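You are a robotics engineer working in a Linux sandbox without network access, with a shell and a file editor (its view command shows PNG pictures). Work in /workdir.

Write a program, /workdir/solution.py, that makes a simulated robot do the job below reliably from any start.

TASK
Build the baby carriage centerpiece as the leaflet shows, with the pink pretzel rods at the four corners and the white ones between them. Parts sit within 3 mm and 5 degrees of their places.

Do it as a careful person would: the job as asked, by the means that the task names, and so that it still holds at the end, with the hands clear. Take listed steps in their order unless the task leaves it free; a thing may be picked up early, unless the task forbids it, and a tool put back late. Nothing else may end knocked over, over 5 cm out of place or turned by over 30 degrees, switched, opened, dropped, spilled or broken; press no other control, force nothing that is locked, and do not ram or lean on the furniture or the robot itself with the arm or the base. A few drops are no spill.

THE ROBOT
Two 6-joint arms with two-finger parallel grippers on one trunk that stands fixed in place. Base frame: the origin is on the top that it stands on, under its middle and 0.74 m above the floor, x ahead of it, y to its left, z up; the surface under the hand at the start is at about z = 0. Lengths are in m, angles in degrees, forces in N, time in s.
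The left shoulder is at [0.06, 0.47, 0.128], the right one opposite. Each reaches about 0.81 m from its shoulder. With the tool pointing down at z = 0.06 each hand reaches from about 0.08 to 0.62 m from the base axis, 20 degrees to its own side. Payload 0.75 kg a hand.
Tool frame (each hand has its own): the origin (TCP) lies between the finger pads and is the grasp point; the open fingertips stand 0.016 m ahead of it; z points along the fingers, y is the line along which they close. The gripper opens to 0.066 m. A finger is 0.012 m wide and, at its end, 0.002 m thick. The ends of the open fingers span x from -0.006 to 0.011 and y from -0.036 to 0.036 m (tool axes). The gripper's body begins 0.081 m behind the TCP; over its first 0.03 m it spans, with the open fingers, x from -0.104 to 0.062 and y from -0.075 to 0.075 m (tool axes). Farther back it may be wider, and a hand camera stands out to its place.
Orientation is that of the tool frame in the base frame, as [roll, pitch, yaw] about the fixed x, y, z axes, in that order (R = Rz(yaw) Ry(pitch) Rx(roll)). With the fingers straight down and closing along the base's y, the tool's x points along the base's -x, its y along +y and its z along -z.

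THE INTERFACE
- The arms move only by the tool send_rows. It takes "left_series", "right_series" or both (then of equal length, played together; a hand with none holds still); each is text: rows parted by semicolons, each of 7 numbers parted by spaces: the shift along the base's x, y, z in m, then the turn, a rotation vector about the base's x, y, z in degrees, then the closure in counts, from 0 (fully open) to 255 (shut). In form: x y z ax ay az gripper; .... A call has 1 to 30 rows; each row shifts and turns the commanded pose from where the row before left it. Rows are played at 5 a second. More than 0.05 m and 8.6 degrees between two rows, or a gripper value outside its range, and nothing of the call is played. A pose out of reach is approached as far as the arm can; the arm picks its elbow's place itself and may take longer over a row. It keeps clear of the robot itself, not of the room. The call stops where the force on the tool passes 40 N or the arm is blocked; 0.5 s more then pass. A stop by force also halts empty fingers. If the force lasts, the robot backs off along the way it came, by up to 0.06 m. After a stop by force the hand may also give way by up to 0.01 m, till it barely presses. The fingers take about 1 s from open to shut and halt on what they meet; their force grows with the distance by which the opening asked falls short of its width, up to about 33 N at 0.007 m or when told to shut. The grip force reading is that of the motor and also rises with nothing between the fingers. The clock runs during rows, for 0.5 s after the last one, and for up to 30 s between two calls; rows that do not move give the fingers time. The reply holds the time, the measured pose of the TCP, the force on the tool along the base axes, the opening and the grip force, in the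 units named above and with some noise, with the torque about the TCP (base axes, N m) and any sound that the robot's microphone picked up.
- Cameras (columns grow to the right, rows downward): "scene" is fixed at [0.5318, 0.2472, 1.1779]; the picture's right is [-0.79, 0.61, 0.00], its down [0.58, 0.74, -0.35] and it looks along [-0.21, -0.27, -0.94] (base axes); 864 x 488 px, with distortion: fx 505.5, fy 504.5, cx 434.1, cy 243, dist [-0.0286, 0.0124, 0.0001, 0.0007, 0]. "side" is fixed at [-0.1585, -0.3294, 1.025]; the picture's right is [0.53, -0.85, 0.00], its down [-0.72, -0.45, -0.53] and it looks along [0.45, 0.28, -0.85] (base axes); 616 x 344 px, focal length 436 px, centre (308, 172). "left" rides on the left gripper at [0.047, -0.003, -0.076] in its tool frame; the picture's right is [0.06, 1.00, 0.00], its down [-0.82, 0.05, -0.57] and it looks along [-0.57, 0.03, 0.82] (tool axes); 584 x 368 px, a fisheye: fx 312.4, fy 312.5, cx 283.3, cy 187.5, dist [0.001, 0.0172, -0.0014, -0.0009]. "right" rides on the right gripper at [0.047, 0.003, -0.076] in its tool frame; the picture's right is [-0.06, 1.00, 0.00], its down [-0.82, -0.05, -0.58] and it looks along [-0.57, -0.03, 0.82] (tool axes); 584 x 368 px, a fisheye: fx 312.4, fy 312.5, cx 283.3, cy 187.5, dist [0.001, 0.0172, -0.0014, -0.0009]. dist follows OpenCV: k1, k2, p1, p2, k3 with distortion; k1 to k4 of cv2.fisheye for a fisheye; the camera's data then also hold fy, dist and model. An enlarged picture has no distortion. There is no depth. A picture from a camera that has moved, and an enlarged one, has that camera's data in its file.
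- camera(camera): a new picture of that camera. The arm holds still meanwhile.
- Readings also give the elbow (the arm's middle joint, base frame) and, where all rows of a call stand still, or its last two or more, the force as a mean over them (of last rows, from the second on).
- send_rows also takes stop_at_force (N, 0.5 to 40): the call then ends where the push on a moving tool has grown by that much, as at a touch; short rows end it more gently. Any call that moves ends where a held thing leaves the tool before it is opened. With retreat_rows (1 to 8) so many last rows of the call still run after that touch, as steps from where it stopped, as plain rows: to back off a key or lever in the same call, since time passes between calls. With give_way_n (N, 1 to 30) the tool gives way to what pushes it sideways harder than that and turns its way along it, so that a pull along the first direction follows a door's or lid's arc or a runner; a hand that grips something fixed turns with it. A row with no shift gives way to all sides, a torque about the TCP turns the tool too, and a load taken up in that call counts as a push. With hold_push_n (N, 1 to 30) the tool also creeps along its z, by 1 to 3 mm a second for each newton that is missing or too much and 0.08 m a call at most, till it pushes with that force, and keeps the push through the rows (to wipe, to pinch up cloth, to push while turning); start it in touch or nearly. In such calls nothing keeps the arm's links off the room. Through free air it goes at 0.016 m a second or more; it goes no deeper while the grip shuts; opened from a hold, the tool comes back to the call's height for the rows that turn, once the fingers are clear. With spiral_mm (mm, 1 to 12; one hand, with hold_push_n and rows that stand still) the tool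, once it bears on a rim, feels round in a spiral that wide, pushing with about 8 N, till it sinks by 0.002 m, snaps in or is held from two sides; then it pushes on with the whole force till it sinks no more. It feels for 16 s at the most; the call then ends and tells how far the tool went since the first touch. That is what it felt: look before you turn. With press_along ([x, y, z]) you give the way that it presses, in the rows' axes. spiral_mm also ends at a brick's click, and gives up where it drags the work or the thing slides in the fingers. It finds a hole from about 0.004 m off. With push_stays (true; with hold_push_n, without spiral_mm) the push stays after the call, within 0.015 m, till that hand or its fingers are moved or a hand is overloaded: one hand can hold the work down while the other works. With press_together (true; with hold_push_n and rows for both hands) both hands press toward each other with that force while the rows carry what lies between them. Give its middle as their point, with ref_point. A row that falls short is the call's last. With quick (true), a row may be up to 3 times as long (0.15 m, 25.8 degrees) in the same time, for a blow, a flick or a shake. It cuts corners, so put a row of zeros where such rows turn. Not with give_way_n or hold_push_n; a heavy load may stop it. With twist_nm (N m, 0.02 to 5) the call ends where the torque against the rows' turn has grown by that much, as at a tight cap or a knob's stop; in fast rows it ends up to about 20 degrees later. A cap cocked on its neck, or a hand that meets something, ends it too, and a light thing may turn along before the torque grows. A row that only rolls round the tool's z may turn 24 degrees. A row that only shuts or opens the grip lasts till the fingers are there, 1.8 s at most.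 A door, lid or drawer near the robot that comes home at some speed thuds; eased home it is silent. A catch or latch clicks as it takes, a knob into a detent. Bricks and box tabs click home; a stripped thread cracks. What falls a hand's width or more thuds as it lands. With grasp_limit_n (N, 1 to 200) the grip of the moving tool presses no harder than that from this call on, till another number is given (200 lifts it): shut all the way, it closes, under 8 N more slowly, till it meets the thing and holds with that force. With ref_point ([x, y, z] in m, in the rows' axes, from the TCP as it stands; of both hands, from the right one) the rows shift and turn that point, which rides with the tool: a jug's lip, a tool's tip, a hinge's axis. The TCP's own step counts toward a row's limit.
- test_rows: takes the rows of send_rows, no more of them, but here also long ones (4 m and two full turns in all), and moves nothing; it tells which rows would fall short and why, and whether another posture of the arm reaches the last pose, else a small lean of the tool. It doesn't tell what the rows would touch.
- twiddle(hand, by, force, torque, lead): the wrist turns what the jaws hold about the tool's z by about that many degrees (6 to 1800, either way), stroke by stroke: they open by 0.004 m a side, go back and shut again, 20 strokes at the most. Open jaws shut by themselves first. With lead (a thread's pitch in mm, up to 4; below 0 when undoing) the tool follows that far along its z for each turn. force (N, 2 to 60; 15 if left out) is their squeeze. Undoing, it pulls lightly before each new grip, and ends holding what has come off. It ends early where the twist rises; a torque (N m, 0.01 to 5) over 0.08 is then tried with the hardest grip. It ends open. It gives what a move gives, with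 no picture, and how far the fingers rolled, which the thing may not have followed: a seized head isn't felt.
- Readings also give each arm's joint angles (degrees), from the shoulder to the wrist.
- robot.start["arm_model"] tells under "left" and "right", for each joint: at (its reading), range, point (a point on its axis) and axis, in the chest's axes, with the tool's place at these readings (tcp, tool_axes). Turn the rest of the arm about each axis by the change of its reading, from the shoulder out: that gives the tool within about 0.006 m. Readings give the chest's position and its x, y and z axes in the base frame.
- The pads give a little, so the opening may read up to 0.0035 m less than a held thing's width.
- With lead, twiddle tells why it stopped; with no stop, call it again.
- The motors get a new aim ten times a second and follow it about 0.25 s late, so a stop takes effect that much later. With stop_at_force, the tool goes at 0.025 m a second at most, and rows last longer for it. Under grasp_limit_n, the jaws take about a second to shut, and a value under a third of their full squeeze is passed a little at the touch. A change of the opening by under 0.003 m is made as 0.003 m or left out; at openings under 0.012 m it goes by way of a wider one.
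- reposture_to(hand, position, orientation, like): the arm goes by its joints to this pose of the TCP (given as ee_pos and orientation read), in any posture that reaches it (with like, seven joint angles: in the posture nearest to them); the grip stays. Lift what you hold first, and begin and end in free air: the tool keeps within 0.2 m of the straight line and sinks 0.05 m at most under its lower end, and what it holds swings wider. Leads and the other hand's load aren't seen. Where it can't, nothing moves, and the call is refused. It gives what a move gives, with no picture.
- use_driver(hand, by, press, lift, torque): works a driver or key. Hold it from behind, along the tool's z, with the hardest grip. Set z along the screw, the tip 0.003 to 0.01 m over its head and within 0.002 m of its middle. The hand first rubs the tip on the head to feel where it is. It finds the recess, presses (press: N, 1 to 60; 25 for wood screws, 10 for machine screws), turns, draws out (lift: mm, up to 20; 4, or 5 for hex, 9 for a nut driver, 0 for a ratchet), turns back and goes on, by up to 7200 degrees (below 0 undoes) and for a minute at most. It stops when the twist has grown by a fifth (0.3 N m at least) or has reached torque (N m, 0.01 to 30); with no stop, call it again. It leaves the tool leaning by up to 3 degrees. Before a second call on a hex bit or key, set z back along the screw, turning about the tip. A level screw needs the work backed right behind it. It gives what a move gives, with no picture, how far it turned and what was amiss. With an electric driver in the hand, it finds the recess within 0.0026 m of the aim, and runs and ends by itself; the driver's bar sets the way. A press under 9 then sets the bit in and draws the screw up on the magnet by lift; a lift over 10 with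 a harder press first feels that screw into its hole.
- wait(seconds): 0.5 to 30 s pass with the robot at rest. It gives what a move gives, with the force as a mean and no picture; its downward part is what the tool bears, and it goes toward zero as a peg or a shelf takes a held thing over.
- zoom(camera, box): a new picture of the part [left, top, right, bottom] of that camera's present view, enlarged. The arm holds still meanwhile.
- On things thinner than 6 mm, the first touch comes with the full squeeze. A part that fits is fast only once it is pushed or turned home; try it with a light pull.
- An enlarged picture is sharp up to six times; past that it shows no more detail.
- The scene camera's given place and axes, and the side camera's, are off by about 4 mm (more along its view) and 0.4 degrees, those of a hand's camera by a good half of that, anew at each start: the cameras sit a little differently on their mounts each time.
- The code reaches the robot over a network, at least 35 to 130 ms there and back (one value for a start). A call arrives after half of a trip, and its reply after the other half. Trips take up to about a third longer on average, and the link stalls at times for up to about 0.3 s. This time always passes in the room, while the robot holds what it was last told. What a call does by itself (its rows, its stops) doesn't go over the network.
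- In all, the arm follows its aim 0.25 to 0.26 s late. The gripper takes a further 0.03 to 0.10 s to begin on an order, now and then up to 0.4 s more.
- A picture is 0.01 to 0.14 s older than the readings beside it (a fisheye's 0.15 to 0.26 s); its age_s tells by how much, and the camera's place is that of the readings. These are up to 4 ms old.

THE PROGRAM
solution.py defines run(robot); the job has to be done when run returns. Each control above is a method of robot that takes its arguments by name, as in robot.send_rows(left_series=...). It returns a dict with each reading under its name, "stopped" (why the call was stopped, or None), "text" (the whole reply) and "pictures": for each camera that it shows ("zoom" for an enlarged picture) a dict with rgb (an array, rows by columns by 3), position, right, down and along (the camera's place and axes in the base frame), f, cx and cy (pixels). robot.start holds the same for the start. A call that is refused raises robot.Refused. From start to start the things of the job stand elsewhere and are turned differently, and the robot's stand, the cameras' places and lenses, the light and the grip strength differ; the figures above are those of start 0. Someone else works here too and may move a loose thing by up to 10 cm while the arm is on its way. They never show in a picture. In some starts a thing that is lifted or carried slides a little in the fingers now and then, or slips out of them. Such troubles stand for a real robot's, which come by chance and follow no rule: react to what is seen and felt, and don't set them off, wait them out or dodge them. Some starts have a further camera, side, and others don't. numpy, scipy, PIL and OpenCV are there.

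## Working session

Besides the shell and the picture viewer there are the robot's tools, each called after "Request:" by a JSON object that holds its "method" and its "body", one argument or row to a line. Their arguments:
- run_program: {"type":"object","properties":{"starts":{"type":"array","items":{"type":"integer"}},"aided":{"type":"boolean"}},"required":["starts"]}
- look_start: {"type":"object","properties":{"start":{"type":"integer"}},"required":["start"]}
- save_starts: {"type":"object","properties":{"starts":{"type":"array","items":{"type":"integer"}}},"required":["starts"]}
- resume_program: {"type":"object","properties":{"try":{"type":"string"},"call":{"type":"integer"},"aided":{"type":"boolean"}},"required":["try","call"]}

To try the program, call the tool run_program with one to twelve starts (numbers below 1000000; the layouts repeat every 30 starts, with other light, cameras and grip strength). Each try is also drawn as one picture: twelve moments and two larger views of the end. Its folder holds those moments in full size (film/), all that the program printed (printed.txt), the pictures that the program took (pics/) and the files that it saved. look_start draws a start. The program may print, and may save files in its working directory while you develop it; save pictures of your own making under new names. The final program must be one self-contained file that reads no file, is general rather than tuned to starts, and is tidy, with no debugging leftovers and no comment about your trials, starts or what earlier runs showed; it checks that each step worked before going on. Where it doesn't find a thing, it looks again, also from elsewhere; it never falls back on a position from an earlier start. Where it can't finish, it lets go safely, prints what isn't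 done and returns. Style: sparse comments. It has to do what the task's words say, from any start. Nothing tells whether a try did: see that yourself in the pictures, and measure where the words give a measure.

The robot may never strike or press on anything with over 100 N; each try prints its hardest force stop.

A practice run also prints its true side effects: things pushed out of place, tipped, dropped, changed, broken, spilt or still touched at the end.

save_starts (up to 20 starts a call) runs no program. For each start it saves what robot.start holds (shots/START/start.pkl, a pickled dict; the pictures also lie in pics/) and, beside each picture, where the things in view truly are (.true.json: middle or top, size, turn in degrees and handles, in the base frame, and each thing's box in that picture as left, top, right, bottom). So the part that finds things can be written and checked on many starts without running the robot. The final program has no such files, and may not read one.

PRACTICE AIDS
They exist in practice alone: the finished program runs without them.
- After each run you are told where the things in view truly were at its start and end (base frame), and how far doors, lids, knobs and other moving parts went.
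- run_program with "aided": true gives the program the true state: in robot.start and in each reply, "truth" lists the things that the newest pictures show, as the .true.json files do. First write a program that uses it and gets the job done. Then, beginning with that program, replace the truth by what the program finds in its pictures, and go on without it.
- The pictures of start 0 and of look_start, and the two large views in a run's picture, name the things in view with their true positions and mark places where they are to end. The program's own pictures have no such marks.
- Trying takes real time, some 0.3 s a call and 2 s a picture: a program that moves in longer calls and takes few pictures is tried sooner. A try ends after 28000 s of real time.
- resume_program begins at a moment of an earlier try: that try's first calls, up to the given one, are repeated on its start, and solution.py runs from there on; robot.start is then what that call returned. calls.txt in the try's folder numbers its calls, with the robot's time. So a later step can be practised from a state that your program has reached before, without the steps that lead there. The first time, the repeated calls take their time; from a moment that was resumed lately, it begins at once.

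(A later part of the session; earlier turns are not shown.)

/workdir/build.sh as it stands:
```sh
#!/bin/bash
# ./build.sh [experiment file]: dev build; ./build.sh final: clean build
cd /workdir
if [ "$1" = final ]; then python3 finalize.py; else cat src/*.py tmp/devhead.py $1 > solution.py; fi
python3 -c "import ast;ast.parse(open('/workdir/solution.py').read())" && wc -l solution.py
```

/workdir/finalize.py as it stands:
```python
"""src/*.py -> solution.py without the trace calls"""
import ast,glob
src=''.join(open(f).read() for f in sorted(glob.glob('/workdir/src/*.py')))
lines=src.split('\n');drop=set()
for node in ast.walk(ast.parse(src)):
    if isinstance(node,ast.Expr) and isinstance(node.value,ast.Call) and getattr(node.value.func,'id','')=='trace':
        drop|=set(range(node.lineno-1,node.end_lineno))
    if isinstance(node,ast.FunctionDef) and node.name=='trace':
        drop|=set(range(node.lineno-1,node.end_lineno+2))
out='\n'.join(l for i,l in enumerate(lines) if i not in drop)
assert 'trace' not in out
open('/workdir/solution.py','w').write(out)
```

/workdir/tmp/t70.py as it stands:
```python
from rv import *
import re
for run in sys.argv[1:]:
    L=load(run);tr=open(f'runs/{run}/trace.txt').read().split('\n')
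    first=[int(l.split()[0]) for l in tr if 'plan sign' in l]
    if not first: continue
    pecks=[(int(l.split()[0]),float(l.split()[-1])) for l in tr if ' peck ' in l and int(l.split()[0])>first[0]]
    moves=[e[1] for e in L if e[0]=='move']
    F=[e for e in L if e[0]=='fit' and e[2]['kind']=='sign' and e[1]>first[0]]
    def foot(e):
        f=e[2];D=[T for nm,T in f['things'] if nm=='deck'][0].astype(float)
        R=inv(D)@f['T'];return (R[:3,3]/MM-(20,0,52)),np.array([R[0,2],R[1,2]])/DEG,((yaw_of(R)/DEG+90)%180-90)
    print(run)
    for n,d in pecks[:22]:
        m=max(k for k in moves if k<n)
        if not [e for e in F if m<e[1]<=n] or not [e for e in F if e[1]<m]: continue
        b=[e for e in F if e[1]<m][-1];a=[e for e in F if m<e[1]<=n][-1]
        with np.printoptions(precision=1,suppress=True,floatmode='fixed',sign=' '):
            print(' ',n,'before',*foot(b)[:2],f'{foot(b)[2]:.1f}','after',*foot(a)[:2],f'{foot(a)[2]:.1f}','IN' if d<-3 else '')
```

```bash
cd /workdir && ./build.sh tmp/x_job.py && (./py tmp/fake.py 7 & ./py tmp/fake.py 10; wait) 2>&1 | cut -c1-400
```

```text
2587 solution.py
7 111s <l chas 0.24,-0.00,-135> ll0.0 ll0.3 el0.0 el0.1 dr0.1 <l deck 0.32,-0.00,-117> wl0.7 wl1.2 <r deck 0.26,-0.03,45> wl1.6 wl2.8 hr0.2 hr1.2 wr0.1 wr0.1 wr0.1 wr0.7 pr0.1 pr0.3 pr0.7 pr1.9 sr0.3 parked
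10 125s <l chas 0.24,-0.00,45> ll0.0 ll0.3 el0.0 el0.1 dr0.7 <l deck 0.26,0.03,45> wl1.0 wl2.0 <l deck 0.24,-0.00,-153> wl2.4 wl2.5 <r deck 0.20,-0.06,-135> hr0.2 <r deck 0.22,-0.03,63> hr4.4 wr0.1 wr0.2 wr0.4 wr0.7 pr0.1 pr0.3 pr1.6 pr1.6 sr0.3 parked
```

Request:
{"method": "run_program", "body": {
  "starts": [127,130,120,121,122,123,125,128,131,132,135,138]
}}

```text
start 127: the program ran to its end; ended at 1686 s after 982 calls; force stops 0; side effects: none; picture: runs/026_start127/film.png
truly, at the start (base frame, m): carriage chassis middle [0.316, -0.019, 0.056], turned -149.0 degrees; long side panel middle [0.314, 0.275, 0.035], turned -112.0 degrees; short end panel middle [0.285, 0.341, 0.035], turned -112.0 degrees; long side panel middle [0.363, 0.256, 0.035], turned -112.0 degrees; short end panel middle [0.248, 0.248, 0.035], turned -112.0 degrees; carriage wheel middle [0.195, 0.371, 0.035], turned -112.0 degrees; carriage wheel middle [0.161, 0.288, 0.035], turned -112.0 degrees; carriage wheel middle [0.236, 0.355, 0.035], turned -112.0 degrees; carriage wheel middle [0.203, 0.271, 0.035], turned -112.0 degrees; carriage deck middle [0.532, -0.277, 0.026], turned 21.0 degrees; carriage hood middle [0.342, -0.223, 0.03], turned -108.0 degrees; carriage handle middle [0.219, -0.181, 0.005], turned -16.0 degrees; heart sign middle [0.287, -0.346, 0.113], turned -77.0 degrees; pink pretzel rod middle [0.185, -0.338, 0.073], turned -77.0 degrees; white pretzel rod middle [0.228, -0.329, 0.073], turned -77.0 degrees; pink pretzel rod middle [0.236, -0.368, 0.073], turned -77.0 degrees
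truly, at the end (base frame, m): carriage chassis middle [0.262, -0.036, 0.056], turned 44.0 degrees; long side panel middle [0.289, -0.064, 0.072], turned -136.0 degrees; short end panel middle [0.2, -0.095, 0.072], turned 134.0 degrees; long side panel middle [0.236, -0.007, 0.072], turned 44.0 degrees; short end panel middle [0.325, 0.024, 0.072], turned 134.0 degrees; carriage wheel middle [0.264, 0.044, 0.029], turned 44.0 degrees; carriage wheel middle [0.342, -0.038, 0.029], turned -136.0 degrees; carriage wheel middle [0.183, -0.034, 0.029], turned 43.0 degrees; carriage wheel middle [0.261, -0.115, 0.029], turned -136.0 degrees; carriage deck middle [0.262, -0.036, 0.126], turned -136.0 degrees; carriage hood middle [0.31, 0.012, 0.156], turned -136.0 degrees; carriage handle middle [0.188, -0.108, 0.144], turned -136.0 degrees; heart sign middle [0.248, -0.05, 0.211], turned 44.0 degrees; pink pretzel rod middle [0.196, -0.052, 0.171], turned 14.0 degrees; white pretzel rod middle [0.271, -0.074, 0.171], turned -16.0 degrees; pink pretzel rod middle [0.245, -0.1, 0.171], turned 14.0 degrees
The carriage is built.
real 2901s cpu 238s calls 982

start 130: the program ran to its end; ended at 1797 s after 1063 calls; force stops 0; side effects: none; picture: runs/026_start130/film.png
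truly, at the start (base frame, m): carriage chassis middle [0.242, 0.009, 0.056], turned 86.0 degrees; long side panel middle [0.359, 0.302, 0.035], turned -82.0 degrees; short end panel middle [0.301, 0.344, 0.035], turned -82.0 degrees; long side panel middle [0.411, 0.308, 0.035], turned -82.0 degrees; short end panel middle [0.314, 0.245, 0.035], turned -82.0 degrees; carriage wheel middle [0.208, 0.327, 0.035], turned -82.0 degrees; carriage wheel middle [0.22, 0.238, 0.035], turned -82.0 degrees; carriage wheel middle [0.252, 0.333, 0.035], turned -82.0 degrees; carriage wheel middle [0.264, 0.244, 0.035], turned -82.0 degrees; carriage deck middle [0.415, -0.24, 0.026], turned -90.0 degrees; carriage hood middle [0.389, -0.042, 0.03], turned -122.0 degrees; carriage handle middle [0.312, -0.494, 0.005], turned 144.0 degrees; heart sign middle [0.313, -0.278, 0.113], turned -90.0 degrees; pink pretzel rod middle [0.215, -0.249, 0.073], turned -90.0 degrees; white pretzel rod middle [0.259, -0.248, 0.073], turned -90.0 degrees; pink pretzel rod middle [0.259, -0.288, 0.073], turned -90.0 degrees
truly, at the end (base frame, m): carriage chassis middle [0.217, -0.029, 0.056], turned 65.0 degrees; long side panel middle [0.182, -0.013, 0.072], turned 65.0 degrees; short end panel middle [0.254, 0.049, 0.072], turned -25.0 degrees; long side panel middle [0.253, -0.046, 0.072], turned -115.0 degrees; short end panel middle [0.181, -0.108, 0.072], turned -25.0 degrees; carriage wheel middle [0.292, -0.002, 0.029], turned -115.0 degrees; carriage wheel middle [0.142, -0.056, 0.029], turned 65.0 degrees; carriage wheel middle [0.245, -0.104, 0.029], turned 65.0 degrees; carriage wheel middle [0.189, 0.046, 0.029], turned 65.0 degrees; carriage deck middle [0.217, -0.029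, 0.126], turned 65.0 degrees; carriage hood middle [0.188, -0.09, 0.156], turned 65.0 degrees; carriage handle middle [0.262, 0.065, 0.144], turned 65.0 degrees; heart sign middle [0.226, -0.011, 0.211], turned -115.0 degrees; pink pretzel rod middle [0.179, -0.029, 0.171], turned 110.0 degrees; white pretzel rod middle [0.21, -0.045, 0.171], turned -10.0 degrees; pink pretzel rod middle [0.241, -0.059, 0.171], turned 34.0 degrees
The carriage is built.
real 3037s cpu 288s calls 1063

start 120: the program ran to its end; ended at 2035 s after 1183 calls; force stops 0; side effects: none; picture: runs/026_start120/film.png
truly, at the start (base frame, m): carriage chassis middle [0.307, -0.012, 0.056], turned -140.0 degrees; long side panel middle [0.338, 0.28, 0.035], turned -65.0 degrees; short end panel middle [0.27, 0.303, 0.035], turned -65.0 degrees; long side panel middle [0.385, 0.302, 0.035], turned -65.0 degrees; short end panel middle [0.312, 0.213, 0.035], turned -65.0 degrees; carriage wheel middle [0.186, 0.259, 0.035], turned -65.0 degrees; carriage wheel middle [0.223, 0.177, 0.035], turned -65.0 degrees; carriage wheel middle [0.226, 0.278, 0.035], turned -65.0 degrees; carriage wheel middle [0.264, 0.196, 0.035], turned -65.0 degrees; carriage deck middle [0.533, -0.305, 0.026], turned 126.0 degrees; carriage hood middle [0.319, -0.228, 0.03], turned -76.0 degrees; carriage handle middle [0.12, -0.174, 0.005], turned -150.0 degrees; heart sign middle [0.373, -0.353, 0.113], turned -98.0 degrees; pink pretzel rod middle [0.28, -0.31, 0.073], turned -98.0 degrees; white pretzel rod middle [0.323, -0.316, 0.073], turned -98.0 degrees; pink pretzel rod middle [0.318, -0.355, 0.073], turned -98.0 degrees
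truly, at the end (base frame, m): carriage chassis middle [0.227, -0.025, 0.056], turned 11.0 degrees; long side panel middle [0.235, -0.063, 0.072], turned -169.0 degrees; short end panel middle [0.143, -0.042, 0.072], turned 101.0 degrees; long side panel middle [0.22, 0.014, 0.072], turned 11.0 degrees; short end panel middle [0.311, -0.008, 0.072], turned -78.0 degrees; carriage wheel middle [0.183, -0.091, 0.029], turned 11.0 degrees; carriage wheel middle [0.293, -0.069, 0.029], turned -169.0 degrees; carriage wheel middle [0.161, 0.02, 0.029], turned 10.0 degrees; carriage wheel middle [0.271, 0.042, 0.029], turned -169.0 degrees; carriage deck middle [0.227, -0.025, 0.126], turned -169.0 degrees; carriage hood middle [0.293, -0.012, 0.156], turned -169.0 degrees; carriage handle middle [0.125, -0.044, 0.144], turned -169.0 degrees; heart sign middle [0.206, -0.027, 0.211], turned -169.0 degrees; pink pretzel rod middle [0.177, -0.069, 0.171], turned 161.0 degrees; white pretzel rod middle [0.213, -0.062, 0.171], turned -34.0 degrees; pink pretzel rod middle [0.163, -0.001, 0.171], turned 2.0 degrees
The carriage is built.
real 3456s cpu 289s calls 1183

start 121: the program ran to its end; ended at 2152 s after 1207 calls; force stops 0; side effects: none; picture: runs/026_start121/film.png
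truly, at the start (base frame, m): carriage chassis middle [0.33, -0.035, 0.056], turned -113.0 degrees; long side panel middle [0.353, 0.279, 0.035], turned -115.0 degrees; short end panel middle [0.327, 0.347, 0.035], turned -115.0 degrees; long side panel middle [0.4, 0.257, 0.035], turned -115.0 degrees; short end panel middle [0.284, 0.256, 0.035], turned -115.0 degrees; carriage wheel middle [0.239, 0.382, 0.035], turned -115.0 degrees; carriage wheel middle [0.2, 0.301, 0.035], turned -115.0 degrees; carriage wheel middle [0.279, 0.363, 0.035], turned -115.0 degrees; carriage wheel middle [0.241, 0.282, 0.035], turned -115.0 degrees; carriage deck middle [0.507, -0.308, 0.026], turned -7.0 degrees; carriage hood middle [0.299, -0.218, 0.03], turned -74.0 degrees; carriage handle middle [0.42, -0.427, 0.005], turned 7.0 degrees; heart sign middle [0.33, -0.333, 0.113], turned -91.0 degrees; pink pretzel rod middle [0.232, -0.302, 0.073], turned -91.0 degrees; white pretzel rod middle [0.276, -0.302, 0.073], turned -91.0 degrees; pink pretzel rod middle [0.275, -0.342, 0.073], turned -91.0 degrees
truly, at the end (base frame, m): carriage chassis middle [0.207, -0.021, 0.056], turned -167.0 degrees; long side panel middle [0.198, 0.017, 0.072], turned -167.0 degrees; long side panel middle [0.215, -0.059, 0.072], turned -167.0 degrees; short end panel middle [0.123, -0.04, 0.072], turned -77.0 degrees; carriage wheel middle [0.165, -0.088, 0.029], turned -167.0 degrees; carriage wheel middle [0.274, -0.063, 0.029], turned -167.0 degrees; carriage wheel middle [0.14, 0.022, 0.029], turned 13.0 degrees; carriage wheel middle [0.249, 0.046, 0.029], turned 13.0 degrees; carriage deck middle [0.207, -0.021, 0.126], turned 13.0 degrees; carriage hood middle [0.141, -0.035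, 0.156], turned 13.0 degrees; carriage handle middle [0.308, 0.002, 0.144], turned 13.0 degrees; heart sign middle [0.226, -0.014, 0.211], turned -168.0 degrees; pink pretzel rod middle [0.182, 0.009, 0.171], turned 162.0 degrees; white pretzel rod middle [0.234, -0.049, 0.171], turned 13.0 degrees; pink pretzel rod middle [0.197, -0.057, 0.171], turned -26.0 degrees; white pretzel rod middle [0.263, -0.008, 0.171], turned -123.0 degrees
The carriage is built.
real 3540s cpu 322s calls 1207

start 122: the program ran to its end; ended at 2070 s after 1138 calls; force stops 0; side effects: none; picture: runs/026_start122/film.png
truly, at the start (base frame, m): carriage chassis middle [0.281, -0.009, 0.056], turned -131.0 degrees; long side panel middle [0.341, 0.262, 0.035], turned -89.0 degrees; short end panel middle [0.288, 0.311, 0.035], turned -89.0 degrees; long side panel middle [0.393, 0.263, 0.035], turned -89.0 degrees; short end panel middle [0.29, 0.211, 0.035], turned -89.0 degrees; carriage wheel middle [0.193, 0.303, 0.035], turned -89.0 degrees; carriage wheel middle [0.195, 0.213, 0.035], turned -89.0 degrees; carriage wheel middle [0.238, 0.304, 0.035], turned -89.0 degrees; carriage wheel middle [0.24, 0.214, 0.035], turned -89.0 degrees; carriage deck middle [0.609, -0.362, 0.026], turned -152.0 degrees; carriage hood middle [0.401, -0.192, 0.03], turned -85.0 degrees; carriage handle middle [0.227, -0.197, 0.005], turned -104.0 degrees; heart sign middle [0.339, -0.376, 0.113], turned -96.0 degrees; pink pretzel rod middle [0.243, -0.338, 0.073], turned -94.0 degrees; white pretzel rod middle [0.291, -0.338, 0.073], turned -95.0 degrees; pink pretzel rod middle [0.284, -0.378, 0.073], turned -93.0 degrees
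truly, at the end (base frame, m): carriage chassis middle [0.221, -0.031, 0.056], turned -154.0 degrees; long side panel middle [0.204, 0.004, 0.072], turned -154.0 degrees; short end panel middle [0.299, 0.006, 0.072], turned -64.0 degrees; long side panel middle [0.238, -0.066, 0.072], turned -154.0 degrees; short end panel middle [0.143, -0.068, 0.072], turned -64.0 degrees; carriage wheel middle [0.296, -0.057, 0.029], turned -154.0 degrees; carriage wheel middle [0.247, 0.044, 0.029], turned -154.0 degrees; carriage wheel middle [0.195, -0.106, 0.029], turned -154.0 degrees; carriage wheel middle [0.146, -0.005, 0.029], turned 26.0 degrees; carriage deck middle [0.221, -0.031, 0.126], turned 26.0 degrees; carriage hood middle [0.16, -0.061, 0.156], turned 26.0 degrees; carriage handle middle [0.314, 0.015, 0.144], turned 26.0 degrees; heart sign middle [0.238, -0.022, 0.211], turned -154.0 degrees; pink pretzel rod middle [0.287, -0.036, 0.171], turned 164.0 degrees; white pretzel rod middle [0.22, -0.07, 0.171], turned 41.0 degrees; pink pretzel rod middle [0.189, -0.008, 0.171], turned 1.0 degrees
The carriage is built.
real 3363s cpu 327s calls 1138

start 123: the program ran to its end; ended at 1726 s after 1045 calls; force stops 0; side effects: none; picture: runs/026_start123/film.png
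truly, at the start (base frame, m): carriage chassis middle [0.316, -0.039, 0.056], turned 140.0 degrees; long side panel middle [0.296, 0.247, 0.035], turned -77.0 degrees; short end panel middle [0.234, 0.284, 0.035], turned -77.0 degrees; long side panel middle [0.347, 0.258, 0.035], turned -77.0 degrees; short end panel middle [0.257, 0.186, 0.035], turned -77.0 degrees; carriage wheel middle [0.143, 0.257, 0.035], turned -77.0 degrees; carriage wheel middle [0.163, 0.17, 0.035], turned -77.0 degrees; carriage wheel middle [0.186, 0.268, 0.035], turned -77.0 degrees; carriage wheel middle [0.207, 0.18, 0.035], turned -77.0 degrees; carriage deck middle [0.497, -0.265, 0.026], turned -163.0 degrees; carriage hood middle [0.319, -0.233, 0.03], turned -94.0 degrees; carriage handle middle [0.412, -0.447, 0.005], turned 35.0 degrees; heart sign middle [0.302, -0.341, 0.113], turned -90.0 degrees; pink pretzel rod middle [0.203, -0.311, 0.073], turned -90.0 degrees; white pretzel rod middle [0.247, -0.311, 0.073], turned -90.0 degrees; pink pretzel rod middle [0.247, -0.351, 0.073], turned -90.0 degrees
truly, at the end (base frame, m): carriage chassis middle [0.218, -0.05, 0.056], turned 3.0 degrees; long side panel middle [0.221, -0.089, 0.072], turned 3.0 degrees; short end panel middle [0.133, -0.054, 0.072], turned 94.0 degrees; long side panel middle [0.217, -0.011, 0.072], turned 3.0 degrees; short end panel middle [0.304, -0.045, 0.072], turned 93.0 degrees; carriage wheel middle [0.165, -0.109, 0.029], turned 3.0 degrees; carriage wheel middle [0.277, -0.104, 0.029], turned -176.0 degrees; carriage wheel middle [0.272, 0.009, 0.029], turned 4.0 degrees; carriage wheel middle [0.16, 0.003, 0.029], turned 3.0 degrees; carriage deck middle [0.218, -0.049, 0.126],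 turned -177.0 degrees; carriage hood middle [0.286, -0.046, 0.156], turned -177.0 degrees; carriage handle middle [0.114, -0.054, 0.144], turned -177.0 degrees; heart sign middle [0.2, -0.05, 0.211], turned -177.0 degrees; pink pretzel rod middle [0.238, -0.082, 0.171], turned -147.0 degrees; white pretzel rod middle [0.236, -0.048, 0.171], turned 3.0 degrees; pink pretzel rod middle [0.162, -0.087, 0.171], turned -32.0 degrees
The carriage is built.
real 2940s cpu 252s calls 1045

start 125: the program ran to its end; ended at 2157 s after 1214 calls; force stops 0; side effects: none; picture: runs/026_start125/film.png
truly, at the start (base frame, m): carriage chassis middle [0.359, 0.054, 0.056], turned 97.0 degrees; long side panel middle [0.4, 0.315, 0.035], turned -114.0 degrees; short end panel middle [0.372, 0.382, 0.035], turned -114.0 degrees; long side panel middle [0.447, 0.294, 0.035], turned -114.0 degrees; short end panel middle [0.332, 0.291, 0.035], turned -114.0 degrees; carriage wheel middle [0.284, 0.416, 0.035], turned -114.0 degrees; carriage wheel middle [0.247, 0.334, 0.035], turned -114.0 degrees; carriage wheel middle [0.325, 0.398, 0.035], turned -114.0 degrees; carriage wheel middle [0.288, 0.316, 0.035], turned -114.0 degrees; carriage deck middle [0.53, -0.302, 0.026], turned 179.0 degrees; carriage hood middle [0.296, -0.129, 0.03], turned -125.0 degrees; carriage handle middle [0.122, -0.175, 0.005], turned -27.0 degrees; heart sign middle [0.34, -0.281, 0.113], turned -92.0 degrees; pink pretzel rod middle [0.243, -0.247, 0.073], turned -92.0 degrees; white pretzel rod middle [0.287, -0.249, 0.073], turned -92.0 degrees; pink pretzel rod middle [0.286, -0.289, 0.073], turned -92.0 degrees
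truly, at the end (base frame, m): carriage chassis middle [0.179, -0.015, 0.056], turned 64.0 degrees; long side panel middle [0.144, 0.002, 0.072], turned -116.0 degrees; short end panel middle [0.218, 0.061, 0.072], turned -26.0 degrees; long side panel middle [0.215, -0.032, 0.072], turned -116.0 degrees; short end panel middle [0.141, -0.093, 0.072], turned -26.0 degrees; carriage wheel middle [0.206, -0.091, 0.029], turned -116.0 degrees; carriage wheel middle [0.255, 0.009, 0.029], turned -117.0 degrees; carriage wheel middle [0.103, -0.04, 0.029], turned 64.0 degrees; carriage wheel middle [0.153, 0.06, 0.029], turned 64.0 degrees; carriage deck middle [0.179, -0.015, 0.126], turned 63.0 degrees; carriage hood middle [0.149, -0.075, 0.156], turned 63.0 degrees; carriage handle middle [0.226, 0.078, 0.144], turned 63.0 degrees; heart sign middle [0.189, 0.003, 0.211], turned -117.0 degrees; pink pretzel rod middle [0.141, -0.015, 0.171], turned -145.0 degrees; white pretzel rod middle [0.172, -0.031, 0.171], turned 3.0 degrees; pink pretzel rod middle [0.202, -0.046, 0.171], turned 34.0 degrees
The carriage is built.
real 3589s cpu 386s calls 1214

start 128: the program ran to its end; ended at 1734 s after 1025 calls; force stops 0; side effects: none; picture: runs/026_start128/film.png
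truly, at the start (base frame, m): carriage chassis middle [0.239, -0.004, 0.056], turned 27.0 degrees; long side panel middle [0.373, 0.306, 0.035], turned -84.0 degrees; short end panel middle [0.316, 0.35, 0.035], turned -84.0 degrees; long side panel middle [0.425, 0.311, 0.035], turned -84.0 degrees; short end panel middle [0.327, 0.25, 0.035], turned -84.0 degrees; carriage wheel middle [0.222, 0.335, 0.035], turned -84.0 degrees; carriage wheel middle [0.232, 0.245, 0.035], turned -84.0 degrees; carriage wheel middle [0.267, 0.34, 0.035], turned -84.0 degrees; carriage wheel middle [0.276, 0.25, 0.035], turned -84.0 degrees; carriage deck middle [0.456, -0.233, 0.026], turned -89.0 degrees; carriage hood middle [0.262, -0.195, 0.03], turned -100.0 degrees; carriage handle middle [0.386, -0.494, 0.005], turned -34.0 degrees; heart sign middle [0.327, -0.372, 0.113], turned -86.0 degrees; pink pretzel rod middle [0.226, -0.349, 0.073], turned -86.0 degrees; white pretzel rod middle [0.27, -0.346, 0.073], turned -86.0 degrees; pink pretzel rod middle [0.273, -0.386, 0.073], turned -86.0 degrees
truly, at the end (base frame, m): carriage chassis middle [0.265, -0.035, 0.056], turned -133.0 degrees; long side panel middle [0.293, -0.062, 0.072], turned -133.0 degrees; short end panel middle [0.206, -0.098, 0.072], turned 138.0 degrees; long side panel middle [0.236, -0.008, 0.072], turned 47.0 degrees; short end panel middle [0.324, 0.028, 0.072], turned 137.0 degrees; carriage wheel middle [0.185, -0.038, 0.029], turned 46.0 degrees; carriage wheel middle [0.268, -0.114, 0.029], turned 47.0 degrees; carriage wheel middle [0.261, 0.044, 0.029], turned 47.0 degrees; carriage wheel middle [0.345, -0.033, 0.029], turned 46.0 degrees; carriage deck middle [0.265, -0.035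, 0.126], turned -132.0 degrees; carriage hood middle [0.311, 0.016, 0.156], turned -132.0 degrees; carriage handle middle [0.195, -0.111, 0.144], turned -132.0 degrees; heart sign middle [0.251, -0.049, 0.211], turned 48.0 degrees; pink pretzel rod middle [0.201, -0.055, 0.171], turned -87.0 degrees; white pretzel rod middle [0.278, -0.073, 0.171], turned -12.0 degrees; pink pretzel rod middle [0.251, -0.101, 0.171], turned 18.0 degrees
The carriage is built.
real 2916s cpu 228s calls 1025

start 131: the program ran to its end; ended at 1868 s after 1217 calls; force stops 0; side effects: none; picture: runs/026_start131/film.png
truly, at the start (base frame, m): carriage chassis middle [0.229, 0.014, 0.056], turned 179.0 degrees; long side panel middle [0.314, 0.307, 0.035], turned -104.0 degrees; short end panel middle [0.276, 0.368, 0.035], turned -104.0 degrees; long side panel middle [0.364, 0.294, 0.035], turned -104.0 degrees; short end panel middle [0.251, 0.272, 0.035], turned -104.0 degrees; carriage wheel middle [0.183, 0.387, 0.035], turned -104.0 degrees; carriage wheel middle [0.16, 0.3, 0.035], turned -104.0 degrees; carriage wheel middle [0.226, 0.376, 0.035], turned -104.0 degrees; carriage wheel middle [0.204, 0.289, 0.035], turned -104.0 degrees; carriage deck middle [0.422, -0.324, 0.026], turned -18.0 degrees; carriage hood middle [0.3, -0.189, 0.03], turned -100.0 degrees; carriage handle middle [0.456, -0.081, 0.005], turned -104.0 degrees; heart sign middle [0.181, -0.197, 0.113], turned -90.0 degrees; pink pretzel rod middle [0.083, -0.167, 0.073], turned -90.0 degrees; white pretzel rod middle [0.127, -0.167, 0.073], turned -90.0 degrees; pink pretzel rod middle [0.127, -0.207, 0.073], turned -90.0 degrees
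truly, at the end (base frame, m): carriage chassis middle [0.292, -0.024, 0.056], turned 49.0 degrees; long side panel middle [0.322, -0.05, 0.072], turned -131.0 degrees; short end panel middle [0.349, 0.04, 0.072], turned 138.0 degrees; long side panel middle [0.263, 0.002, 0.072], turned -131.0 degrees; short end panel middle [0.236, -0.089, 0.072], turned 139.0 degrees; carriage wheel middle [0.213, -0.029, 0.029], turned 48.0 degrees; carriage wheel middle [0.298, -0.104, 0.029], turned -131.0 degrees; carriage wheel middle [0.287, 0.055, 0.029], turned 48.0 degrees; carriage wheel middle [0.371, -0.02, 0.029], turned -131.0 degrees; carriage deck middle [0.293, -0.024, 0.126], turned -132.0 degrees; carriage hood middle [0.338, 0.028, 0.156], turned -131.0 degrees; carriage handle middle [0.224, -0.102, 0.144], turned -132.0 degrees; heart sign middle [0.279, -0.038, 0.211], turned -132.0 degrees; pink pretzel rod middle [0.229, -0.044, 0.171], turned 94.0 degrees; white pretzel rod middle [0.254, -0.067, 0.171], turned -26.0 degrees; pink pretzel rod middle [0.279, -0.09, 0.171], turned 18.0 degrees
The carriage is built.
real 3293s cpu 253s calls 1217

start 132: the program ran to its end; ended at 1887 s after 1084 calls; force stops 0; side effects: none; picture: runs/026_start132/film.png
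truly, at the start (base frame, m): carriage chassis middle [0.311, -0.026, 0.056], turned 64.0 degrees; long side panel middle [0.326, 0.233, 0.035], turned -91.0 degrees; short end panel middle [0.275, 0.283, 0.035], turned -91.0 degrees; long side panel middle [0.378, 0.232, 0.035], turned -91.0 degrees; short end panel middle [0.273, 0.183, 0.035], turned -91.0 degrees; carriage wheel middle [0.179, 0.28, 0.035], turned -91.0 degrees; carriage wheel middle [0.178, 0.19, 0.035], turned -91.0 degrees; carriage wheel middle [0.224, 0.279, 0.035], turned -91.0 degrees; carriage wheel middle [0.223, 0.189, 0.035], turned -91.0 degrees; carriage deck middle [0.456, -0.399, 0.026], turned -73.0 degrees; carriage hood middle [0.235, -0.22, 0.03], turned -84.0 degrees; carriage handle middle [0.32, -0.506, 0.005], turned 166.0 degrees; heart sign middle [0.28, -0.336, 0.113], turned -64.0 degrees; pink pretzel rod middle [0.178, -0.351, 0.073], turned -64.0 degrees; white pretzel rod middle [0.218, -0.332, 0.073], turned -64.0 degrees; pink pretzel rod middle [0.235, -0.368, 0.073], turned -64.0 degrees
truly, at the end (base frame, m): carriage chassis middle [0.259, -0.034, 0.056], turned -134.0 degrees; long side panel middle [0.287, -0.061, 0.072], turned 46.0 degrees; short end panel middle [0.199, -0.095, 0.072], turned 136.0 degrees; long side panel middle [0.231, -0.006, 0.072], turned 46.0 degrees; short end panel middle [0.319, 0.028, 0.072], turned 136.0 degrees; carriage wheel middle [0.18, -0.035, 0.029], turned 45.0 degrees; carriage wheel middle [0.26, -0.113, 0.029], turned 46.0 degrees; carriage wheel middle [0.258, 0.046, 0.029], turned 46.0 degrees; carriage wheel middle [0.339, -0.033, 0.029], turned 45.0 degrees; carriage deck middle [0.259, -0.033, 0.126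], turned -134.0 degrees; carriage hood middle [0.306, 0.016, 0.156], turned -133.0 degrees; carriage handle middle [0.188, -0.108, 0.144], turned -134.0 degrees; heart sign middle [0.245, -0.046, 0.211], turned 46.0 degrees; pink pretzel rod middle [0.195, -0.052, 0.171], turned 17.0 degrees; white pretzel rod middle [0.27, -0.071, 0.171], turned -14.0 degrees; pink pretzel rod middle [0.244, -0.098, 0.171], turned 15.0 degrees
The carriage is built.
real 3241s cpu 273s calls 1084

start 135: the program ran to its end; ended at 1732 s after 957 calls; force stops 0; side effects: none; picture: runs/026_start135/film.png
truly, at the start (base frame, m): carriage chassis middle [0.345, 0.008, 0.056], turned -78.0 degrees; long side panel middle [0.424, 0.293, 0.035], turned -101.0 degrees; short end panel middle [0.382, 0.351, 0.035], turned -101.0 degrees; long side panel middle [0.475, 0.283, 0.035], turned -101.0 degrees; short end panel middle [0.364, 0.253, 0.035], turned -101.0 degrees; carriage wheel middle [0.288, 0.364, 0.035], turned -101.0 degrees; carriage wheel middle [0.271, 0.275, 0.035], turned -101.0 degrees; carriage wheel middle [0.332, 0.355, 0.035], turned -101.0 degrees; carriage wheel middle [0.316, 0.267, 0.035], turned -101.0 degrees; carriage deck middle [0.511, -0.31, 0.026], turned -80.0 degrees; carriage hood middle [0.343, -0.188, 0.03], turned -87.0 degrees; carriage handle middle [0.504, -0.489, 0.005], turned 141.0 degrees; heart sign middle [0.314, -0.326, 0.113], turned -84.0 degrees; pink pretzel rod middle [0.212, -0.308, 0.073], turned -84.0 degrees; white pretzel rod middle [0.256, -0.303, 0.073], turned -84.0 degrees; pink pretzel rod middle [0.26, -0.342, 0.073], turned -84.0 degrees
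truly, at the end (base frame, m): carriage chassis middle [0.22, -0.035, 0.056], turned 11.0 degrees; long side panel middle [0.227, -0.073, 0.072], turned 11.0 degrees; short end panel middle [0.135, -0.05, 0.072], turned 100.0 degrees; long side panel middle [0.213, 0.004, 0.072], turned 10.0 degrees; short end panel middle [0.305, -0.018, 0.072], turned 101.0 degrees; carriage wheel middle [0.264, 0.031, 0.029], turned 10.0 degrees; carriage wheel middle [0.154, 0.011, 0.029], turned 11.0 degrees; carriage wheel middle [0.175, -0.101, 0.029], turned -169.0 degrees; carriage wheel middle [0.285, -0.079, 0.029], turned 11.0 degrees; carriage deck middle [0.219, -0.034, 0.126], turned -170.0 degrees; carriage hood middle [0.286, -0.022, 0.156], turned -170.0 degrees; carriage handle middle [0.117, -0.052, 0.144], turned -170.0 degrees; heart sign middle [0.201, -0.038, 0.211], turned -170.0 degrees; pink pretzel rod middle [0.244, -0.065, 0.171], turned -140.0 degrees; white pretzel rod middle [0.205, -0.071, 0.171], turned -35.0 degrees; pink pretzel rod middle [0.157, -0.011, 0.171], turned -20.0 degrees
The carriage is built.
real 2890s cpu 240s calls 957

start 138: the program ran to its end; ended at 2403 s after 1389 calls; force stops 0; side effects: none; picture: runs/026_start138/film.png
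truly, at the start (base frame, m): carriage chassis middle [0.353, -0.003, 0.056], turned 51.0 degrees; long side panel middle [0.347, 0.292, 0.035], turned -93.0 degrees; short end panel middle [0.298, 0.345, 0.035], turned -93.0 degrees; long side panel middle [0.399, 0.289, 0.035], turned -93.0 degrees; short end panel middle [0.293, 0.245, 0.035], turned -93.0 degrees; carriage wheel middle [0.203, 0.345, 0.035], turned -93.0 degrees; carriage wheel middle [0.198, 0.255, 0.035], turned -93.0 degrees; carriage wheel middle [0.248, 0.342, 0.035], turned -93.0 degrees; carriage wheel middle [0.243, 0.253, 0.035], turned -93.0 degrees; carriage deck middle [0.511, -0.352, 0.026], turned -17.0 degrees; carriage hood middle [0.204, -0.187, 0.03], turned -75.0 degrees; carriage handle middle [0.255, -0.51, 0.005], turned 0.0 degrees; heart sign middle [0.31, -0.323, 0.113], turned -94.0 degrees; pink pretzel rod middle [0.214, -0.286, 0.073], turned -94.0 degrees; white pretzel rod middle [0.257, -0.289, 0.073], turned -94.0 degrees; pink pretzel rod middle [0.255, -0.329, 0.073], turned -94.0 degrees
truly, at the end (base frame, m): carriage chassis middle [0.206, 0.007, 0.056], turned 10.0 degrees; long side panel middle [0.2, 0.045, 0.072], turned 10.0 degrees; short end panel middle [0.291, 0.021, 0.072], turned -80.0 degrees; long side panel middle [0.213, -0.032, 0.072], turned -170.0 degrees; short end panel middle [0.122, -0.008, 0.072], turned -80.0 degrees; carriage wheel middle [0.161, -0.058, 0.029], turned -170.0 degrees; carriage wheel middle [0.252, 0.072, 0.029], turned -170.0 degrees; carriage wheel middle [0.272, -0.039, 0.029], turned -170.0 degrees; carriage wheel middle [0.141, 0.053, 0.029], turned 10.0 degrees; carriage deck middle [0.206, 0.007,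 0.126], turned 11.0 degrees; carriage hood middle [0.14, -0.005, 0.156], turned 10.0 degrees; carriage handle middle [0.308, 0.026, 0.144], turned 11.0 degrees; heart sign middle [0.226, 0.01, 0.211], turned -169.0 degrees; pink pretzel rod middle [0.183, 0.037, 0.171], turned -5.0 degrees; white pretzel rod middle [0.232, -0.023, 0.171], turned 24.0 degrees; pink pretzel rod middle [0.195, -0.03, 0.171], turned -34.0 degrees
The carriage is built.
real 4322s cpu 472s calls 1389
```

```bash
cd /workdir; ls runs/026_start120; for d in runs/026_start*; do echo "== $d $(grep -c ' shove ' $d/trace.txt) shoves $(grep -c 'touch up' $d/trace.txt) touchups $(grep -c nudge $d/trace.txt) nudges"; grep -E "TROUBLE|STOPPED|sidestep|detour" $d/trace.txt | cut -c1-110; grep "inspect sign" $d/trace.txt | tail -1 | cut -c1-120; done; ./py tmp/t71.py 4 $(ls runs | grep -E '^026') | cut -c1-150
```

```text
calls.txt
film
film.png
log.pkl
pics
printed.txt
solution.py
trace.txt
== runs/026_start120 4 shoves 2 touchups 1 nudges
485 778s TROUBLE the wheel does not go in
1154 1996s inspect sign True [-0.52 -0.34 -0.95  0.86  0.62  0.01] 1.67 1.06 doubt 0.24
== runs/026_start121 5 shoves 0 touchups 4 nudges
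234 362s TROUBLE the handle is not where it was
366 565s TROUBLE the handle is not where it was
425 665s TROUBLE the handle is not where it was
652 1167s TROUBLE the deck is not where it was
1180 2114s inspect sign True [-0.88  0.46 -1.18  2.04  0.06 -0.4 ] 2.69 2.08 doubt 0.35
== runs/026_start122 3 shoves 2 touchups 2 nudges
496 873s TROUBLE the hood is not where it was
786 1476s TROUBLE the white rod is not where it was
1119 2046s inspect sign True [ 0.55 -0.21 -0.65 -0.33 -0.04 -0.18] 0.56 0.38 doubt 0.3
== runs/026_start123 4 shoves 1 touchups 0 nudges
1022 1700s inspect sign True [ 0.05  0.2  -0.78  0.31 -1.21  0.23] 1.77 1.27 doubt 0.45
== runs/026_start125 6 shoves 2 touchups 8 nudges
1186 2122s inspect sign True [-0.55 -0.28 -1.44 -0.68  0.27 -0.02] 0.75 0.73 doubt 0.38
== runs/026_start127 3 shoves 2 touchups 0 nudges
209 324s TROUBLE the deck is not where it was
960 1659s inspect sign True [ 0.    0.22 -0.2  -0.44 -0.05 -0.3 ] 0.88 0.54 doubt 0.46
== runs/026_start128 3 shoves 2 touchups 0 nudges
1003 1706s inspect sign True [-0.35  0.45 -0.71 -0.06  0.41 -0.08] 0.59 0.42 doubt 0.35
== runs/026_start130 5 shoves 0 touchups 1 nudges
583 1100s TROUBLE the handle or the carriage has shifted
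588 1119s TROUBLE the handle or the carriage has shifted
1036 1763s inspect sign True [ 0.23 -0.13 -0.73 -0.04  0.18  0.12] 0.51 0.22 doubt 0.33
== runs/026_start131 2 shoves 5 touchups 0 nudges
1195 1837s inspect sign True [-0.4  -0.2  -1.17  0.14 -0.05 -0.28] 0.62 0.32 doubt 0.39
== runs/026_start132 3 shoves 0 touchups 3 nudges
509 924s detour handle inf 2.46 [ 0.48 -0.44]
1062 1858s inspect sign True [-0.05  0.6  -0.79 -0.72  0.06 -0.02] 1.66 0.72 doubt 0.27
== runs/026_start135 4 shoves 1 touchups 0 nudges
515 941s TROUBLE the hood is not where it was
936 1706s inspect sign True [ 0.14  0.16 -0.74  0.17 -1.   -0.93] 1.35 1.38 doubt 0.21
== runs/026_start138 5 shoves 5 touchups 1 nudges
518 854s sidestep left [0. 0. 1.]
523 858s sidestep left [0. 0. 1.]
527 863s TROUBLE the left arm is held up
757 1303s TROUBLE a pose is out of the right arm's reach
903 1589s TROUBLE the hood or the carriage has shifted
1365 2377s inspect sign True [ 0.16 -0.3  -0.54 -0.11 -0.37  0.49] 0.41 0.63 doubt 0.49
026_start120 wheel left
  392 before [-0.3  4.2  2.2] [-0.0  0.2  0.1] after [ 1.5 -5.8  0.4] [ 0.0 -0.3 -3.5] IN
  415 before [-0.0  5.2  1.1] [ 1.3 -0.1  0.2] after [ 1.1 -4.7  0.6] [-0.5  0.3 -1.8] IN
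  435 before [-1.7  5.2  1.1] [ 1.0 -0.2 -0.1] after [ 0.6  1.0  0.1] [-1.0  0.1 -2.5] 
  440 before [-1.4  3.1 -0.1] [-0.3 -0.2 -0.1] after [-2.8  2.7 -1.0] [-0.0  0.3 -2.5] 
  444 before [-0.8  4.0  0.1] [ 0.0  0.3 -0.2] after [ 0.8  1.6 -0.4] [ 0.7  0.4 -2.9] 
  449 before [-1.3  3.6 -0.8] [-0.0  0.0 -0.0] after [-0.1  2.9 -0.8] [ 0.2  0.1 -3.0] 
  464 before [ 0.3  3.9 -1.5] [ 0.0  0.0 -0.0] after [-0.7 -1.0 -1.3] [-2.1  0.3 -1.0] 
  471 before [ 0.0  2.9 -1.4] [-0.0  0.2  0.3] after [-2.5  0.3 -1.5] [ 0.4  0.2 -1.2] 
  478 before [ 2.3  3.9 -1.2] [ 0.1 -0.1  0.0] after [-0.2 -0.7 -1.7] [ 0.0  0.4 -1.0] 
  484 before [ 1.8  3.3  0.3] [-0.1  0.1 -0.1] after [ 0.3 -0.4 -1.7] [ 0.1  0.3 -0.8] 
026_start138 wheel left
  457 before [ 0.9 -2.8  3.1] [ 0.3 -0.1 -0.3] after [-0.2  8.3  0.4] [-0.0  0.1 -0.4] IN
  486 before [ 2.7 -3.4  3.4] [ 0.3 -0.5 -0.1] after [-0.8  5.1 -0.2] [-0.3  0.3 -1.9] IN
  512 before [ 4.0 -3.9  2.6] [-0.0 -0.3 -0.2] after [-1.0  0.0  0.1] [ 0.1 -0.1 -4.1] 
  517 before [ 3.4 -4.3  1.8] [-0.2 -0.1 -0.3] after [-0.4 -2.0 -1.5] [-0.1  0.3 -4.0] 
026_start138 wheel 2
  679 before [-0.8  3.1  2.3] [-0.8 -1.4 -1.3] after [ 0.4 -7.3 -0.0] [ 0.8 -0.6  0.9] IN
  706 before [-2.3  3.4  4.2] [-0.1 -0.1 -0.1] after [ 0.1 -1.7 -0.8] [ 0.2 -0.3 -2.3] 
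  712 before [-1.5  3.1  2.5] [-0.2  0.1  0.1] after [ 0.5 -1.8 -0.9] [-0.5 -0.3 -2.6] 
  718 before [-1.4  4.0  2.2] [-0.2  0.1 -0.1] after [ 0.6 -7.0 -0.8] [-0.2  0.5 -0.9] IN
  750 before [-3.3  3.4  2.3] [ 0.1 -0.4  0.1] after [-4.6  2.8 -0.5] [ 0.0  0.2 -2.7] 
  756 before [-2.0  3.0  2.6] [-0.1  0.2  0.1] after [ 1.0  1.0 -2.3] [-0.2 -0.1 -2.9] 
long panel 24 mean 1.08 [1, 1, 1, 1, 2, 2]
end panel 24 mean 1.12 [1, 1, 1, 1, 2, 3]
deck 12 mean 1.0 [1, 1, 1, 1, 1, 1]
wheel 54 mean 1.35 [1, 2, 2, 4, 6, 10]
hood 12 mean 1.08 [1, 1, 1, 1, 1, 2]
handle 12 mean 1.25 [1, 1, 1, 1, 2, 3]
white rod 48 mean 1.0 [1, 1, 1, 1, 1, 1]
pink rod 48 mean 1.02 [1, 1, 1, 1, 1, 2]
sign 12 mean 2.92 [2, 2, 3, 3, 8, 9]
```

```bash
cd /workdir && ./py tmp/t70.py $(ls runs | grep -E '^026') | cut -c1-120
```

```text
026_start120
  1111 before [-0.3  0.4  2.7] [ 0.1  0.1] 0.0 after [ 0.9  0.2 -7.3] [-0.1  0.0] -0.1 IN
026_start121
  1050 before [-0.5  0.5  4.0] [-0.0  0.0] 0.0 after [-1.0  1.3  0.6] [ 0.8  0.0] 0.5 
  1057 before [ 0.4 -0.3  1.8] [ 0.2  0.3] 0.1 after [ 0.6  1.0  0.7] [-0.2 -0.6] 0.3 
  1063 before [-0.4 -0.3  3.1] [ 0.2 -0.1] 0.1 after [-0.3  0.2 -6.2] [ 0.3 -0.2] -0.1 IN
026_start122
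  1047 before [ 0.6 -0.2  4.6] [-0.2 -0.2] -0.0 after [ 0.4  0.0 -7.4] [-0.0 -0.1] 0.0 IN
026_start123
  986 before [-1.0 -0.9  3.5] [ 0.2  0.3] -0.2 after [-0.9 -1.0 -0.6] [ 0.6  0.5] -0.2 
  994 before [-0.4 -0.4  4.2] [ 0.1  0.2] -0.0 after [-0.2 -0.1 -5.8] [ 0.1  0.2] 0.0 IN
026_start125
  986 before [ 1.1 -0.5  2.9] [-0.1  0.1] -0.0 after [ 0.0  0.2 -6.1] [ 0.2 -0.0] -0.2 IN
026_start127
  934 before [ 0.5 -0.7  3.0] [-0.0 -0.0] 0.0 after [ 1.2 -0.6 -0.8] [-0.4  0.3] -0.2 
  941 before [-0.8  0.2  3.9] [ 0.1 -0.1] 0.2 after [-0.1  0.1 -6.9] [-0.2  0.2] -0.2 IN
026_start128
  982 before [-0.4  0.3  3.3] [ 0.1 -0.2] -0.0 after [-0.2 -0.4 -6.3] [ 0.0 -0.1] -0.0 IN
026_start130
  959 before [ 1.0  0.4  2.8] [-0.2 -0.0] -0.0 after [ 5.1 -0.7 -0.6] [-1.8  0.3] 0.2 
  982 before [-6.5  0.2  2.4] [ 2.1 -0.3] -0.6 after [-3.1 -0.7 -0.6] [ 0.9  0.2] -0.3 
  993 before [ 0.8  0.3  3.7] [-0.0 -0.0] -0.2 after [ 1.0 -0.4 -6.5] [ 0.0  0.1] -0.0 IN
026_start131
  1036 before [ 0.5 -0.6  3.3] [-0.2  0.2] -0.1 after [ 0.9 -1.5 -0.1] [-0.4  0.3] 0.0 
  1053 before [ 0.8  0.4  2.2] [-0.4 -0.1] 0.2 after [-0.7 -1.0 -0.2] [-0.1  0.6] -0.1 
  1062 before [-0.2  1.0  2.8] [-0.3  0.1] -0.1 after [-1.6  0.9  0.1] [ 0.2 -0.0] 0.3 
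  1071 before [-0.3  0.0  3.6] [-0.0  0.1] 0.0 after [ 0.6 -2.3 -0.1] [-0.1  0.3] -0.0 
  1087 before [ 0.5  0.8  3.3] [-0.1 -0.1] -0.1 after [-1.1  0.9 -1.0] [ 0.1 -0.2] 0.0 
  1094 before [ 1.2  0.3  4.1] [-0.3  0.1] -0.1 after [-0.4 -0.8 -1.0] [ 0.0  0.4] 0.3 
  1101 before [ 0.6  1.4  3.4] [-0.1 -0.1] 0.3 after [ 0.4  1.0 -1.2] [ 0.1 -0.2] 0.2 
  1108 before [-0.0  0.9  3.4] [-0.3 -0.2] 0.2 after [-1.1 -0.6 -1.5] [ 0.2  0.3] 0.4 
  1122 before [ 1.1 -0.1  4.4] [-0.2  0.2] -0.1 after [-0.2  0.3 -4.8] [ 0.3  0.2] -0.3 IN
026_start132
  904 before [-0.3 -0.7  3.4] [-0.0  0.1] -0.2 after [-1.1  0.9  0.2] [ 0.3 -0.0] -0.1 
  914 before [-0.1 -1.3  2.9] [ 0.1  0.1] -0.0 after [-0.3 -1.2  0.5] [ 0.4  0.6] -0.0 
  923 before [-0.0  0.9  3.4] [ 0.1 -0.2] -0.3 after [-0.7  1.5  0.1] [ 0.4 -0.4] -0.1 
  932 before [ 0.3 -0.4  3.2] [-0.1 -0.2] 0.1 after [ 0.2  0.2  0.2] [ 0.3 -0.0] 0.2 
  954 before [-0.0 -0.8  4.1] [ 0.1 -0.1] -0.0 after [-0.3 -1.6 -0.4] [ 0.5 -0.0] 0.3 
  964 before [ 2.4 -0.7  0.9] [-0.3 -0.5] 0.3 after [ 1.3  0.1 -0.3] [ 0.1  0.4] -0.1 
  974 before [ 1.1 -1.2  4.0] [ 0.2  0.1] 0.0 after [ 0.5 -1.2 -0.3] [-0.4 -0.2] 0.4 
  984 before [-0.5 -0.4  3.5] [ 0.0 -0.0] 0.1 after [-0.7 -0.5 -5.5] [-0.0  0.2] -0.0 IN
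026_start135
  911 before [ 0.5 -1.1  4.2] [ 0.2  0.2] 0.1 after [ 0.9 -1.1  0.0] [-0.7  0.1] 0.1 
  918 before [-0.4  0.4  4.0] [ 0.1  0.1] -0.2 after [ 0.2 -0.2 -6.8] [-0.1  0.1] 0.1 IN
026_start138
  1319 before [ 3.4  3.1  5.4] [-0.4 -0.5] -0.6 after [ 1.0 -1.0  1.2] [-0.2 -1.1] 0.4 
  1325 before [-0.9 -0.1  3.6] [ 0.5  0.1] -0.0 after [-0.5  0.5 -4.3] [ 0.4 -0.1] -0.1 IN
```

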